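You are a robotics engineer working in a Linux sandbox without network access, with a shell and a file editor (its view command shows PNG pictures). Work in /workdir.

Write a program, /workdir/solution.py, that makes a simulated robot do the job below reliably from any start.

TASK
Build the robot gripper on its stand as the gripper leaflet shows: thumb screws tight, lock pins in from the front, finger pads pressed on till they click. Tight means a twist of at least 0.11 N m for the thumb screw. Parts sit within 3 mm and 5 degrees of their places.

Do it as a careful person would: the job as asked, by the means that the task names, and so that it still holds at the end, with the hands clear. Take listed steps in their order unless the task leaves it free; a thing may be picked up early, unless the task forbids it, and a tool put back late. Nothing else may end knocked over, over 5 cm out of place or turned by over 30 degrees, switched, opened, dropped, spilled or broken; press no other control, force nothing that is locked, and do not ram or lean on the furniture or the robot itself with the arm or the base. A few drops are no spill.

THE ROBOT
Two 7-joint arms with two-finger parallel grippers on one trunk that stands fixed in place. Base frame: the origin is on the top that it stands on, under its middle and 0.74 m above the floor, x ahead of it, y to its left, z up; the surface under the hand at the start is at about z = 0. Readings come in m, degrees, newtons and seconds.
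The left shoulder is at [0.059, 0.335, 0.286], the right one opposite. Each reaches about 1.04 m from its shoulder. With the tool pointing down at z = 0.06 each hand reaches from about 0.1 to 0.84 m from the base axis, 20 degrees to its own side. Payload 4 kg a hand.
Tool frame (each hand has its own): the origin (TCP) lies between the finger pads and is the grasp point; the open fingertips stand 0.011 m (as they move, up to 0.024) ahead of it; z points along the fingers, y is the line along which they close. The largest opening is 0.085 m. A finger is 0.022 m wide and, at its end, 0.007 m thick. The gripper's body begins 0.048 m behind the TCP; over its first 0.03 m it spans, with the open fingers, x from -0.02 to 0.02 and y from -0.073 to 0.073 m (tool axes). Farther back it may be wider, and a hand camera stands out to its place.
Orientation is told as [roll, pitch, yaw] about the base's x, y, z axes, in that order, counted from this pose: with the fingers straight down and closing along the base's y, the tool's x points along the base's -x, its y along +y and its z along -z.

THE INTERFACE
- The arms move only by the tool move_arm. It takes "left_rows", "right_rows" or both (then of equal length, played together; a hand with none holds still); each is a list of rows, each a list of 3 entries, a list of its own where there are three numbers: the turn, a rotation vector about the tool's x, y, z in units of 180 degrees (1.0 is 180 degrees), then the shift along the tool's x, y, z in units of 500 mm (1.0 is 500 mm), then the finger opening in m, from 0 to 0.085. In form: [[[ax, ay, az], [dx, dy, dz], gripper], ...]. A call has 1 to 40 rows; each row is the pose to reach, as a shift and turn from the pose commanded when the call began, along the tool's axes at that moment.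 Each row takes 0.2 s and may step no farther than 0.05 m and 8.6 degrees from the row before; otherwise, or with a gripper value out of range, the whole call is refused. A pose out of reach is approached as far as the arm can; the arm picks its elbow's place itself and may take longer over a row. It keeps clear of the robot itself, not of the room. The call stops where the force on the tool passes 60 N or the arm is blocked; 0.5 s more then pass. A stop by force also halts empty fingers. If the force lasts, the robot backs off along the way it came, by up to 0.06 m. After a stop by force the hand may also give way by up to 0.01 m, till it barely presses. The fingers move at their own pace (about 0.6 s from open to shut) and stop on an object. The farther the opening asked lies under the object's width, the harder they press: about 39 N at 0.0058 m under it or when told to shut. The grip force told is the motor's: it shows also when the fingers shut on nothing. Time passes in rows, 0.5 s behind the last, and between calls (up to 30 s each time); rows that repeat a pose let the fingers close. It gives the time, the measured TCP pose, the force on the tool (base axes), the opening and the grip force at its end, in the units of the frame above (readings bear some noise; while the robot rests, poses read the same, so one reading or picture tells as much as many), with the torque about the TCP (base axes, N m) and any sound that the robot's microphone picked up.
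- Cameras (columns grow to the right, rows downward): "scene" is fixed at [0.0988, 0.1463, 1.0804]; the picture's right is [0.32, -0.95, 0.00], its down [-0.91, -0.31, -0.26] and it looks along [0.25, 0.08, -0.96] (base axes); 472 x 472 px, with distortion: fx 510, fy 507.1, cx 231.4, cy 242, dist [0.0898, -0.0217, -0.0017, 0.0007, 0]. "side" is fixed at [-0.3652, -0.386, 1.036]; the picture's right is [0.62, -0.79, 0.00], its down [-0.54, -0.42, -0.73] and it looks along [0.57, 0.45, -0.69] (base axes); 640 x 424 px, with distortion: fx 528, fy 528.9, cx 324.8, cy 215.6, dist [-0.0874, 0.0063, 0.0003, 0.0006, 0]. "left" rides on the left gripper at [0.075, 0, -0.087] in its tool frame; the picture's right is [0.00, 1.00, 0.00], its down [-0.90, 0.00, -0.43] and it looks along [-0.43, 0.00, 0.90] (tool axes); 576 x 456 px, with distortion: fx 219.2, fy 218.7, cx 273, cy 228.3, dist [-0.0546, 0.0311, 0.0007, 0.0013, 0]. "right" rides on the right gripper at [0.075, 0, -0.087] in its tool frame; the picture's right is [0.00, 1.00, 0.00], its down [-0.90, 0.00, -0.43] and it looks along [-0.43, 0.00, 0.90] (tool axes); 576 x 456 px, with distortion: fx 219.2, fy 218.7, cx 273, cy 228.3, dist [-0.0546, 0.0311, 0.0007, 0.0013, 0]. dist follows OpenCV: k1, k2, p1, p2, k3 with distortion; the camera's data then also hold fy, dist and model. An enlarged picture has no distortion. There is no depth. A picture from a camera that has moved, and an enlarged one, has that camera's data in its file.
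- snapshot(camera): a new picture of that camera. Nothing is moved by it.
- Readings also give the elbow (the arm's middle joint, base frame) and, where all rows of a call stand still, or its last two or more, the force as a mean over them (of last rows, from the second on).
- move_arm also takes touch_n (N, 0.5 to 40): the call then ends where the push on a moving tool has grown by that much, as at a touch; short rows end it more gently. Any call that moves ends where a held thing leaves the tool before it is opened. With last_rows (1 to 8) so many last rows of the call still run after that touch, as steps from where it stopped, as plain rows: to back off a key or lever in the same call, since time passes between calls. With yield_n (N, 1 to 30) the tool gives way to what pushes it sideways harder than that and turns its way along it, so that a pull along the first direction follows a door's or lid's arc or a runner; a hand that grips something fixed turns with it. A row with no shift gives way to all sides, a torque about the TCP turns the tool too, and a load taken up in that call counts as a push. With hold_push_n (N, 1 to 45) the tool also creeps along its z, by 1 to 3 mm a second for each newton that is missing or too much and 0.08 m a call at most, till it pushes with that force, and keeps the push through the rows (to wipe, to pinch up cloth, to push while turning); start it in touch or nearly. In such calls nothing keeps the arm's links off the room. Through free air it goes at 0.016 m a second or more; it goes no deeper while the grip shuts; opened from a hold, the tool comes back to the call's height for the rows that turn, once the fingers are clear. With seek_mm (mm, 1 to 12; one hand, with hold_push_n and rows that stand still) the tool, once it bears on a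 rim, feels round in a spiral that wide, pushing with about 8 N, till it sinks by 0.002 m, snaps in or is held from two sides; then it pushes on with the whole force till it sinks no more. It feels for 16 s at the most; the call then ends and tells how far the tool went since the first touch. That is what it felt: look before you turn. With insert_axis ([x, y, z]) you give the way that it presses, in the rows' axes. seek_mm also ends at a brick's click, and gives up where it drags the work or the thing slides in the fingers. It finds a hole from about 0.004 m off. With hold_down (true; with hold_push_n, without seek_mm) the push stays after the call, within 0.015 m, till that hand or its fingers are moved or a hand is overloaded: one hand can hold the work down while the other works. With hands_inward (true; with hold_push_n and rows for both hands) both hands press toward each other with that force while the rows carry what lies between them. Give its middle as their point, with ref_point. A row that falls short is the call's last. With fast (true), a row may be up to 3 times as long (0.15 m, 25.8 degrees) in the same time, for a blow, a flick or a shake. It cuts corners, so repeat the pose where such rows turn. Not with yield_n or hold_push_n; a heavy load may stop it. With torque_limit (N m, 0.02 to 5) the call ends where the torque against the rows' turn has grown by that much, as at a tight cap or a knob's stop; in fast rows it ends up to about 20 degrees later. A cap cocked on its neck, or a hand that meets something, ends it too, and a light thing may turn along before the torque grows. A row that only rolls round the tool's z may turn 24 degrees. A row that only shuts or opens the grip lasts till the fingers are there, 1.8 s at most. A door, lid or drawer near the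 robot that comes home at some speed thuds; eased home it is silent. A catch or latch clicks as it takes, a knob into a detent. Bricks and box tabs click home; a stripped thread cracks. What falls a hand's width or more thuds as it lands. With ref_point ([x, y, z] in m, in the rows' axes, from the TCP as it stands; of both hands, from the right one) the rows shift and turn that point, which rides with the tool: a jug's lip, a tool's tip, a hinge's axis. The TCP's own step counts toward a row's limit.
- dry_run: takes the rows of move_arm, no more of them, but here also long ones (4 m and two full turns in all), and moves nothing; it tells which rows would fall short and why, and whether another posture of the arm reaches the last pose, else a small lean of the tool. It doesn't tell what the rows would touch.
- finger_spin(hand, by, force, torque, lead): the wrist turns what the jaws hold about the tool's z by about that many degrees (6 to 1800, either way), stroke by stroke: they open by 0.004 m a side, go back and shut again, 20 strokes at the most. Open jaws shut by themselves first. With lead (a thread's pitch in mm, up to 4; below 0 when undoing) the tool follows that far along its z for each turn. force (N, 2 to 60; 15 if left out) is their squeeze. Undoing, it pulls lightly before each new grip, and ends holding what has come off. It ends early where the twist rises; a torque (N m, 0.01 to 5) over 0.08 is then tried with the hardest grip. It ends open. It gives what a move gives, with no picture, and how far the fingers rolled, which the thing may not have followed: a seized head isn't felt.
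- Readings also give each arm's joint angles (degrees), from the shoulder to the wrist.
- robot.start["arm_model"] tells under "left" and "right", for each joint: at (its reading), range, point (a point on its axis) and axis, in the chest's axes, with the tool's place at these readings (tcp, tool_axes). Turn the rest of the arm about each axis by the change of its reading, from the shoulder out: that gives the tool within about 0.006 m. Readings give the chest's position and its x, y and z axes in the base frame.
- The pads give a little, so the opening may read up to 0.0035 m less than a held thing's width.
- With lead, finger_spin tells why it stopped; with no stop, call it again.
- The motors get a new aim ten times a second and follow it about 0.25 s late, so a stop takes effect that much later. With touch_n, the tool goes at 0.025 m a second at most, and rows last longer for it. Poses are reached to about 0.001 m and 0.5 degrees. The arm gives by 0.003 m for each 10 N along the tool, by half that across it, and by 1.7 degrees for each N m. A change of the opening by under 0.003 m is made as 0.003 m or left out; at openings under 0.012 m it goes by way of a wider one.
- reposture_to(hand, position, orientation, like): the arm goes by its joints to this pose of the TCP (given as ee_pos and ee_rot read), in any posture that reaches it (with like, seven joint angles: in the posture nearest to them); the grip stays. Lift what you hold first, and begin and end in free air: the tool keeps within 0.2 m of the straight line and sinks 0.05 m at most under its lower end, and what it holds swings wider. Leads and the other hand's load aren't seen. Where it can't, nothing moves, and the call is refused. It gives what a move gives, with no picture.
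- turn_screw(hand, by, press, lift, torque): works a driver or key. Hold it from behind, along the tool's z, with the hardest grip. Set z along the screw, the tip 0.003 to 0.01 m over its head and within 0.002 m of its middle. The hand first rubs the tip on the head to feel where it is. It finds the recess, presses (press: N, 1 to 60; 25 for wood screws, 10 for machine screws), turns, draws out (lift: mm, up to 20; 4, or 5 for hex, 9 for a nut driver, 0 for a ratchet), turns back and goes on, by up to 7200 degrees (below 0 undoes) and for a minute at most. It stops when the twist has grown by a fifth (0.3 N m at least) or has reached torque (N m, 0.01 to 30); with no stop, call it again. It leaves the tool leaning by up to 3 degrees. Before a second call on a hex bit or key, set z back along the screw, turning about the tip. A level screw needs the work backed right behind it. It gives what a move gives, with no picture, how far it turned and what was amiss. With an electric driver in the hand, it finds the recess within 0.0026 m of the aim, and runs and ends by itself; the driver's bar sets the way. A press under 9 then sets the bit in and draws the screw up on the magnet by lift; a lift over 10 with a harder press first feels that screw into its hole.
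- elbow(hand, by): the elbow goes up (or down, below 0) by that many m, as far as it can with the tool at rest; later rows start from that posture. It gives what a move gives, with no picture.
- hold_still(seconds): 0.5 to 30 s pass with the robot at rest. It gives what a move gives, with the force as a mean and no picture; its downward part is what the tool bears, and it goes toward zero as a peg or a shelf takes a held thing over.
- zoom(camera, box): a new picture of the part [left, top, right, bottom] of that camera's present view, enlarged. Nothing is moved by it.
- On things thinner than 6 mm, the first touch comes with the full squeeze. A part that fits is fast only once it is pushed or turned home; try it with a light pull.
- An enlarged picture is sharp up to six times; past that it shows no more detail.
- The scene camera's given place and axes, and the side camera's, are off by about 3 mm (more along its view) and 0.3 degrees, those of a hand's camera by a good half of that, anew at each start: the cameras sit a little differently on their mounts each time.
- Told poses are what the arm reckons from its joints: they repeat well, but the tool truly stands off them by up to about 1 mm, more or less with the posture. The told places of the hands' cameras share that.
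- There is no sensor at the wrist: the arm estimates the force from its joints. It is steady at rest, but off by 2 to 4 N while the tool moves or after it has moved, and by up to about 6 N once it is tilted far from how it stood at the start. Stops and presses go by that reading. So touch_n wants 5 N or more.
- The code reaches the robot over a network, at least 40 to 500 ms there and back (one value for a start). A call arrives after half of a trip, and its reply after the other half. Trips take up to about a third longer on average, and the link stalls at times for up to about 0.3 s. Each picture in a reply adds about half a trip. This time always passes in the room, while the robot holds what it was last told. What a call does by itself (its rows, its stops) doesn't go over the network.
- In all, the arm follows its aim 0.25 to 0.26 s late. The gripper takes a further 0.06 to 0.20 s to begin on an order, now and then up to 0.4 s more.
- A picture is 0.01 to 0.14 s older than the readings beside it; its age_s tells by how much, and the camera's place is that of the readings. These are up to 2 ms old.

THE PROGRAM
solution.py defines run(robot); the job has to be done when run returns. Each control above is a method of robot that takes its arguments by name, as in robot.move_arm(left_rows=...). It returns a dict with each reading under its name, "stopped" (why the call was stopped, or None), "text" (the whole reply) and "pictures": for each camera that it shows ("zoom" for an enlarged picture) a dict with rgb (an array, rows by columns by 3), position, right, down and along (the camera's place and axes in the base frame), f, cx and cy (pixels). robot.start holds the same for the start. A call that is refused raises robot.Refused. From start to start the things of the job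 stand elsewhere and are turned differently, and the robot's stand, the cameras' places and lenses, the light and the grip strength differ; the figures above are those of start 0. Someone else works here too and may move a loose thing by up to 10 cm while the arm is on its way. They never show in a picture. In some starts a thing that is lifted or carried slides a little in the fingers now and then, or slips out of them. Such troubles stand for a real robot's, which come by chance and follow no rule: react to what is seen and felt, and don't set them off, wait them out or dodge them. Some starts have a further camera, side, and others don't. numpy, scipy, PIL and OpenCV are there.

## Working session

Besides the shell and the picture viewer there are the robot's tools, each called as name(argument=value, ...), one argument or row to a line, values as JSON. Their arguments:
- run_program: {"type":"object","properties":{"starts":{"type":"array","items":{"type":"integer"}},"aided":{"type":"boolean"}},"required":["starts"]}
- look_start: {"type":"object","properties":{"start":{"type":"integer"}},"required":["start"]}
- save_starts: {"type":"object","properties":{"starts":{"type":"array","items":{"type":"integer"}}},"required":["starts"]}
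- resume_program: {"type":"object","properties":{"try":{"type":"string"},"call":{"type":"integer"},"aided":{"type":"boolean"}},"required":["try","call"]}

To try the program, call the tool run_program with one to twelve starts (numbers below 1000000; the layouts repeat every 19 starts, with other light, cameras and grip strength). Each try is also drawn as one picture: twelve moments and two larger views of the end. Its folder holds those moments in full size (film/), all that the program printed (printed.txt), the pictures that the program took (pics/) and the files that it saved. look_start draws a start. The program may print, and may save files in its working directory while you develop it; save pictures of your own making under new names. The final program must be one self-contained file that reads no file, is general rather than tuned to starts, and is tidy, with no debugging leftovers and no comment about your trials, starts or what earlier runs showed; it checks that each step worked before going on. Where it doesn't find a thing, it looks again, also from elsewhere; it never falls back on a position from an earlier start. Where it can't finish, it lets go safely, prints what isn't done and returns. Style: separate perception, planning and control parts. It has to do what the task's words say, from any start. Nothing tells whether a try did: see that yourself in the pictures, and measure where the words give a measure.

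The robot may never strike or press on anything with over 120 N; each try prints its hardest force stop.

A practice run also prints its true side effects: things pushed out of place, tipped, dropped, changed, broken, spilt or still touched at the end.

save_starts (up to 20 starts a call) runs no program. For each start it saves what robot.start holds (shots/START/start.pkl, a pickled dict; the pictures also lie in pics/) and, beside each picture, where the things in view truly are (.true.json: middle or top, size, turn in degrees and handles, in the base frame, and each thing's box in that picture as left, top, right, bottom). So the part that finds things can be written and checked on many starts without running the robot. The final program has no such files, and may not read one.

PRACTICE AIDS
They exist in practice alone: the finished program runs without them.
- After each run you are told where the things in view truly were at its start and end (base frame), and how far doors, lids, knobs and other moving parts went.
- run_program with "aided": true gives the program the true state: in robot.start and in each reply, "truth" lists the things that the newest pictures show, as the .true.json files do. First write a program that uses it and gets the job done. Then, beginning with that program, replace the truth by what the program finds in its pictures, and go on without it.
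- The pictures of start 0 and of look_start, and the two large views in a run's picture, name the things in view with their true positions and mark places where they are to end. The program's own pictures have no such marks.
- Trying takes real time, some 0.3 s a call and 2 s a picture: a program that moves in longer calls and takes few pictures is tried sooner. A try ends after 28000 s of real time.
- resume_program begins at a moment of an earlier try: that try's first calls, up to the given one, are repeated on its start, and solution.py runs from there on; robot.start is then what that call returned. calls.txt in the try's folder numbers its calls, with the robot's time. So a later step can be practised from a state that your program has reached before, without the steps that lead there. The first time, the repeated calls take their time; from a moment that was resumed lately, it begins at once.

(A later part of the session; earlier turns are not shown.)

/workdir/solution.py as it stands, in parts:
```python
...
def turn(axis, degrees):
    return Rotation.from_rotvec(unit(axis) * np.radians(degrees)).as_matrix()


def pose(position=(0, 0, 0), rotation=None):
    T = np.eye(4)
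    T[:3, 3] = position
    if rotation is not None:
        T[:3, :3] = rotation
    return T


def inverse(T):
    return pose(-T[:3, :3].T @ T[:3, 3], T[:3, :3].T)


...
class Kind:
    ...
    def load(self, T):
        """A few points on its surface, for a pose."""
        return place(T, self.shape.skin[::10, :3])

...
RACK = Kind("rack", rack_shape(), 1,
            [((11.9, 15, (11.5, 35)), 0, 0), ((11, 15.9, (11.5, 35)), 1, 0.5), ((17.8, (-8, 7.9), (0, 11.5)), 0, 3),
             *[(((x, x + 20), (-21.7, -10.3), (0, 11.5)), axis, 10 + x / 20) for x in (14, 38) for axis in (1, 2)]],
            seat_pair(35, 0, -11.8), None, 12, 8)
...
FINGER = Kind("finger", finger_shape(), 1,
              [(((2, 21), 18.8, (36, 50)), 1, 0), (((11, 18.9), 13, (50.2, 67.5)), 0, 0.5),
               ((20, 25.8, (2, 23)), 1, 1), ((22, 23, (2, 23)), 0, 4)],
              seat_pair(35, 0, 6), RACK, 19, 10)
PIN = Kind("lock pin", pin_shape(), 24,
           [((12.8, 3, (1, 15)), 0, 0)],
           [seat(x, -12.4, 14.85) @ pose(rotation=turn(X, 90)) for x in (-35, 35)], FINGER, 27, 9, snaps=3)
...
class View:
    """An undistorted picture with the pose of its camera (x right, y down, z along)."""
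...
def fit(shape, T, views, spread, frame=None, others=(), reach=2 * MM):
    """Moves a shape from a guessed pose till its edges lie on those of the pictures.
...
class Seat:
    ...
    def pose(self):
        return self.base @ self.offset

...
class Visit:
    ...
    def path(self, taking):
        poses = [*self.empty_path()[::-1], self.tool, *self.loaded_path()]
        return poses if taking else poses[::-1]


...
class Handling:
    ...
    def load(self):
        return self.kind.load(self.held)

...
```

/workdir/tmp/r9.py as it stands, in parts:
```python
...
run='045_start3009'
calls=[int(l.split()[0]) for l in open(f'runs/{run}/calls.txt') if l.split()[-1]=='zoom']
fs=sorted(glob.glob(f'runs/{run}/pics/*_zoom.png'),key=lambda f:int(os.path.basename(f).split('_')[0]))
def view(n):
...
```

View /workdir/tmp/a.png

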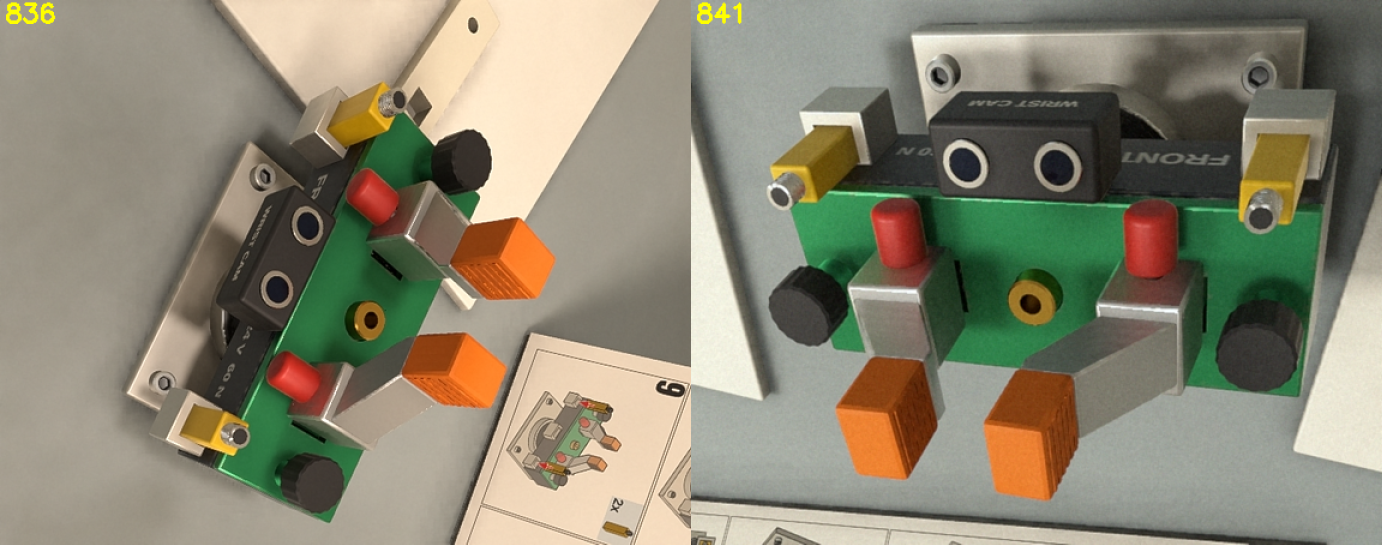

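```bash
cd /workdir; cat > tmp/p19.py <<'E'
import sys; sys.path.insert(0,'/workdir')
import solution as B, glob, os, json, cv2, numpy as np
run='049_start3019'
calls=[int(l.split()[0]) for l in open(f'runs/{run}/calls.txt') if l.split()[-1]=='zoom']
fs=sorted(glob.glob(f'runs/{run}/pics/*_zoom.png'),key=lambda f:int(os.path.basename(f).split('_')[0]))
def view(n):
    f=fs[calls.index(n)]; j=json.load(open(f[:-4]+'.json')); rgb=cv2.imread(f)[...,::-1].copy()
    return B.View(dict(rgb=rgb,f=j['f'],cx=j['cx'],cy=j['cy']),B.pose(j['position'],np.array([j['right'],j['down'],j['along']]).T),[])
H0=B.pose((.358,.41,.07),B.turn(B.Z,-90))
for n in (826,831,836,841):
    v=view(n); H=B.fit(B.HOUSING,H0,[v],(3,3,2,.3,.3,1),None,[],4*B.MM).pose
    out=[]
    for k in (0,1):
        F=H@B.RACK.seats[k]@B.pose((0,0,.0118))@B.pose((0,0,0)); F=H@B.FINGER.seats[k]
        f=B.fit(B.FINGER.shape,F,[v],(1,1,.3,.3,.3,.5),None,[],2*B.MM)
        P=f.pose@B.inverse(B.FINGER.seats[k])@B.PIN.seats[k]
        p=B.fit(B.PIN.shape,P,[v],(.2,.2,3,.5,.5,.5),None,[(B.FINGER.shape,f.pose)],3*B.MM)
        best=max(((B.fit(B.PIN.shape,P@B.pose((0,0,d/1e3)),[v],(.3,.3,.3,.5,.5,.5),None,[(B.FINGER.shape,f.pose)],.7*B.MM)) for d in np.arange(-1,4.1,.5)),key=lambda s:s.score)
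        out.append((round(f.score,2),round(best.score,2),round((B.inverse(P)@best.pose)[2,3]*1e3,1)))
    print(n,out)
E
timeout 100 python tmp/p19.py 2>&1 | tail; cmp solution.py tmp/final_046.py && echo unchanged; grep -h "slipped out" runs/04[89]_start*/printed.txt
```

```text
826 [(np.float64(0.24), np.float64(0.71), np.float64(2.5)), (np.float64(0.37), np.float64(0.67), np.float64(-0.2))]
831 [(np.float64(0.32), np.float64(0.62), np.float64(1.6)), (np.float64(0.25), np.float64(0.67), np.float64(-0.0))]
836 [(np.float64(0.25), np.float64(0.71), np.float64(2.0)), (np.float64(0.4), np.float64(0.64), np.float64(-0.2))]
841 [(np.float64(0.33), np.float64(0.57), np.float64(0.7)), (np.float64(0.26), np.float64(0.65), np.float64(-0.0))]
unchanged
Looking again: the finger has slipped out of the fingers.
Looking again: the wrist camera has slipped out of the fingers.
```

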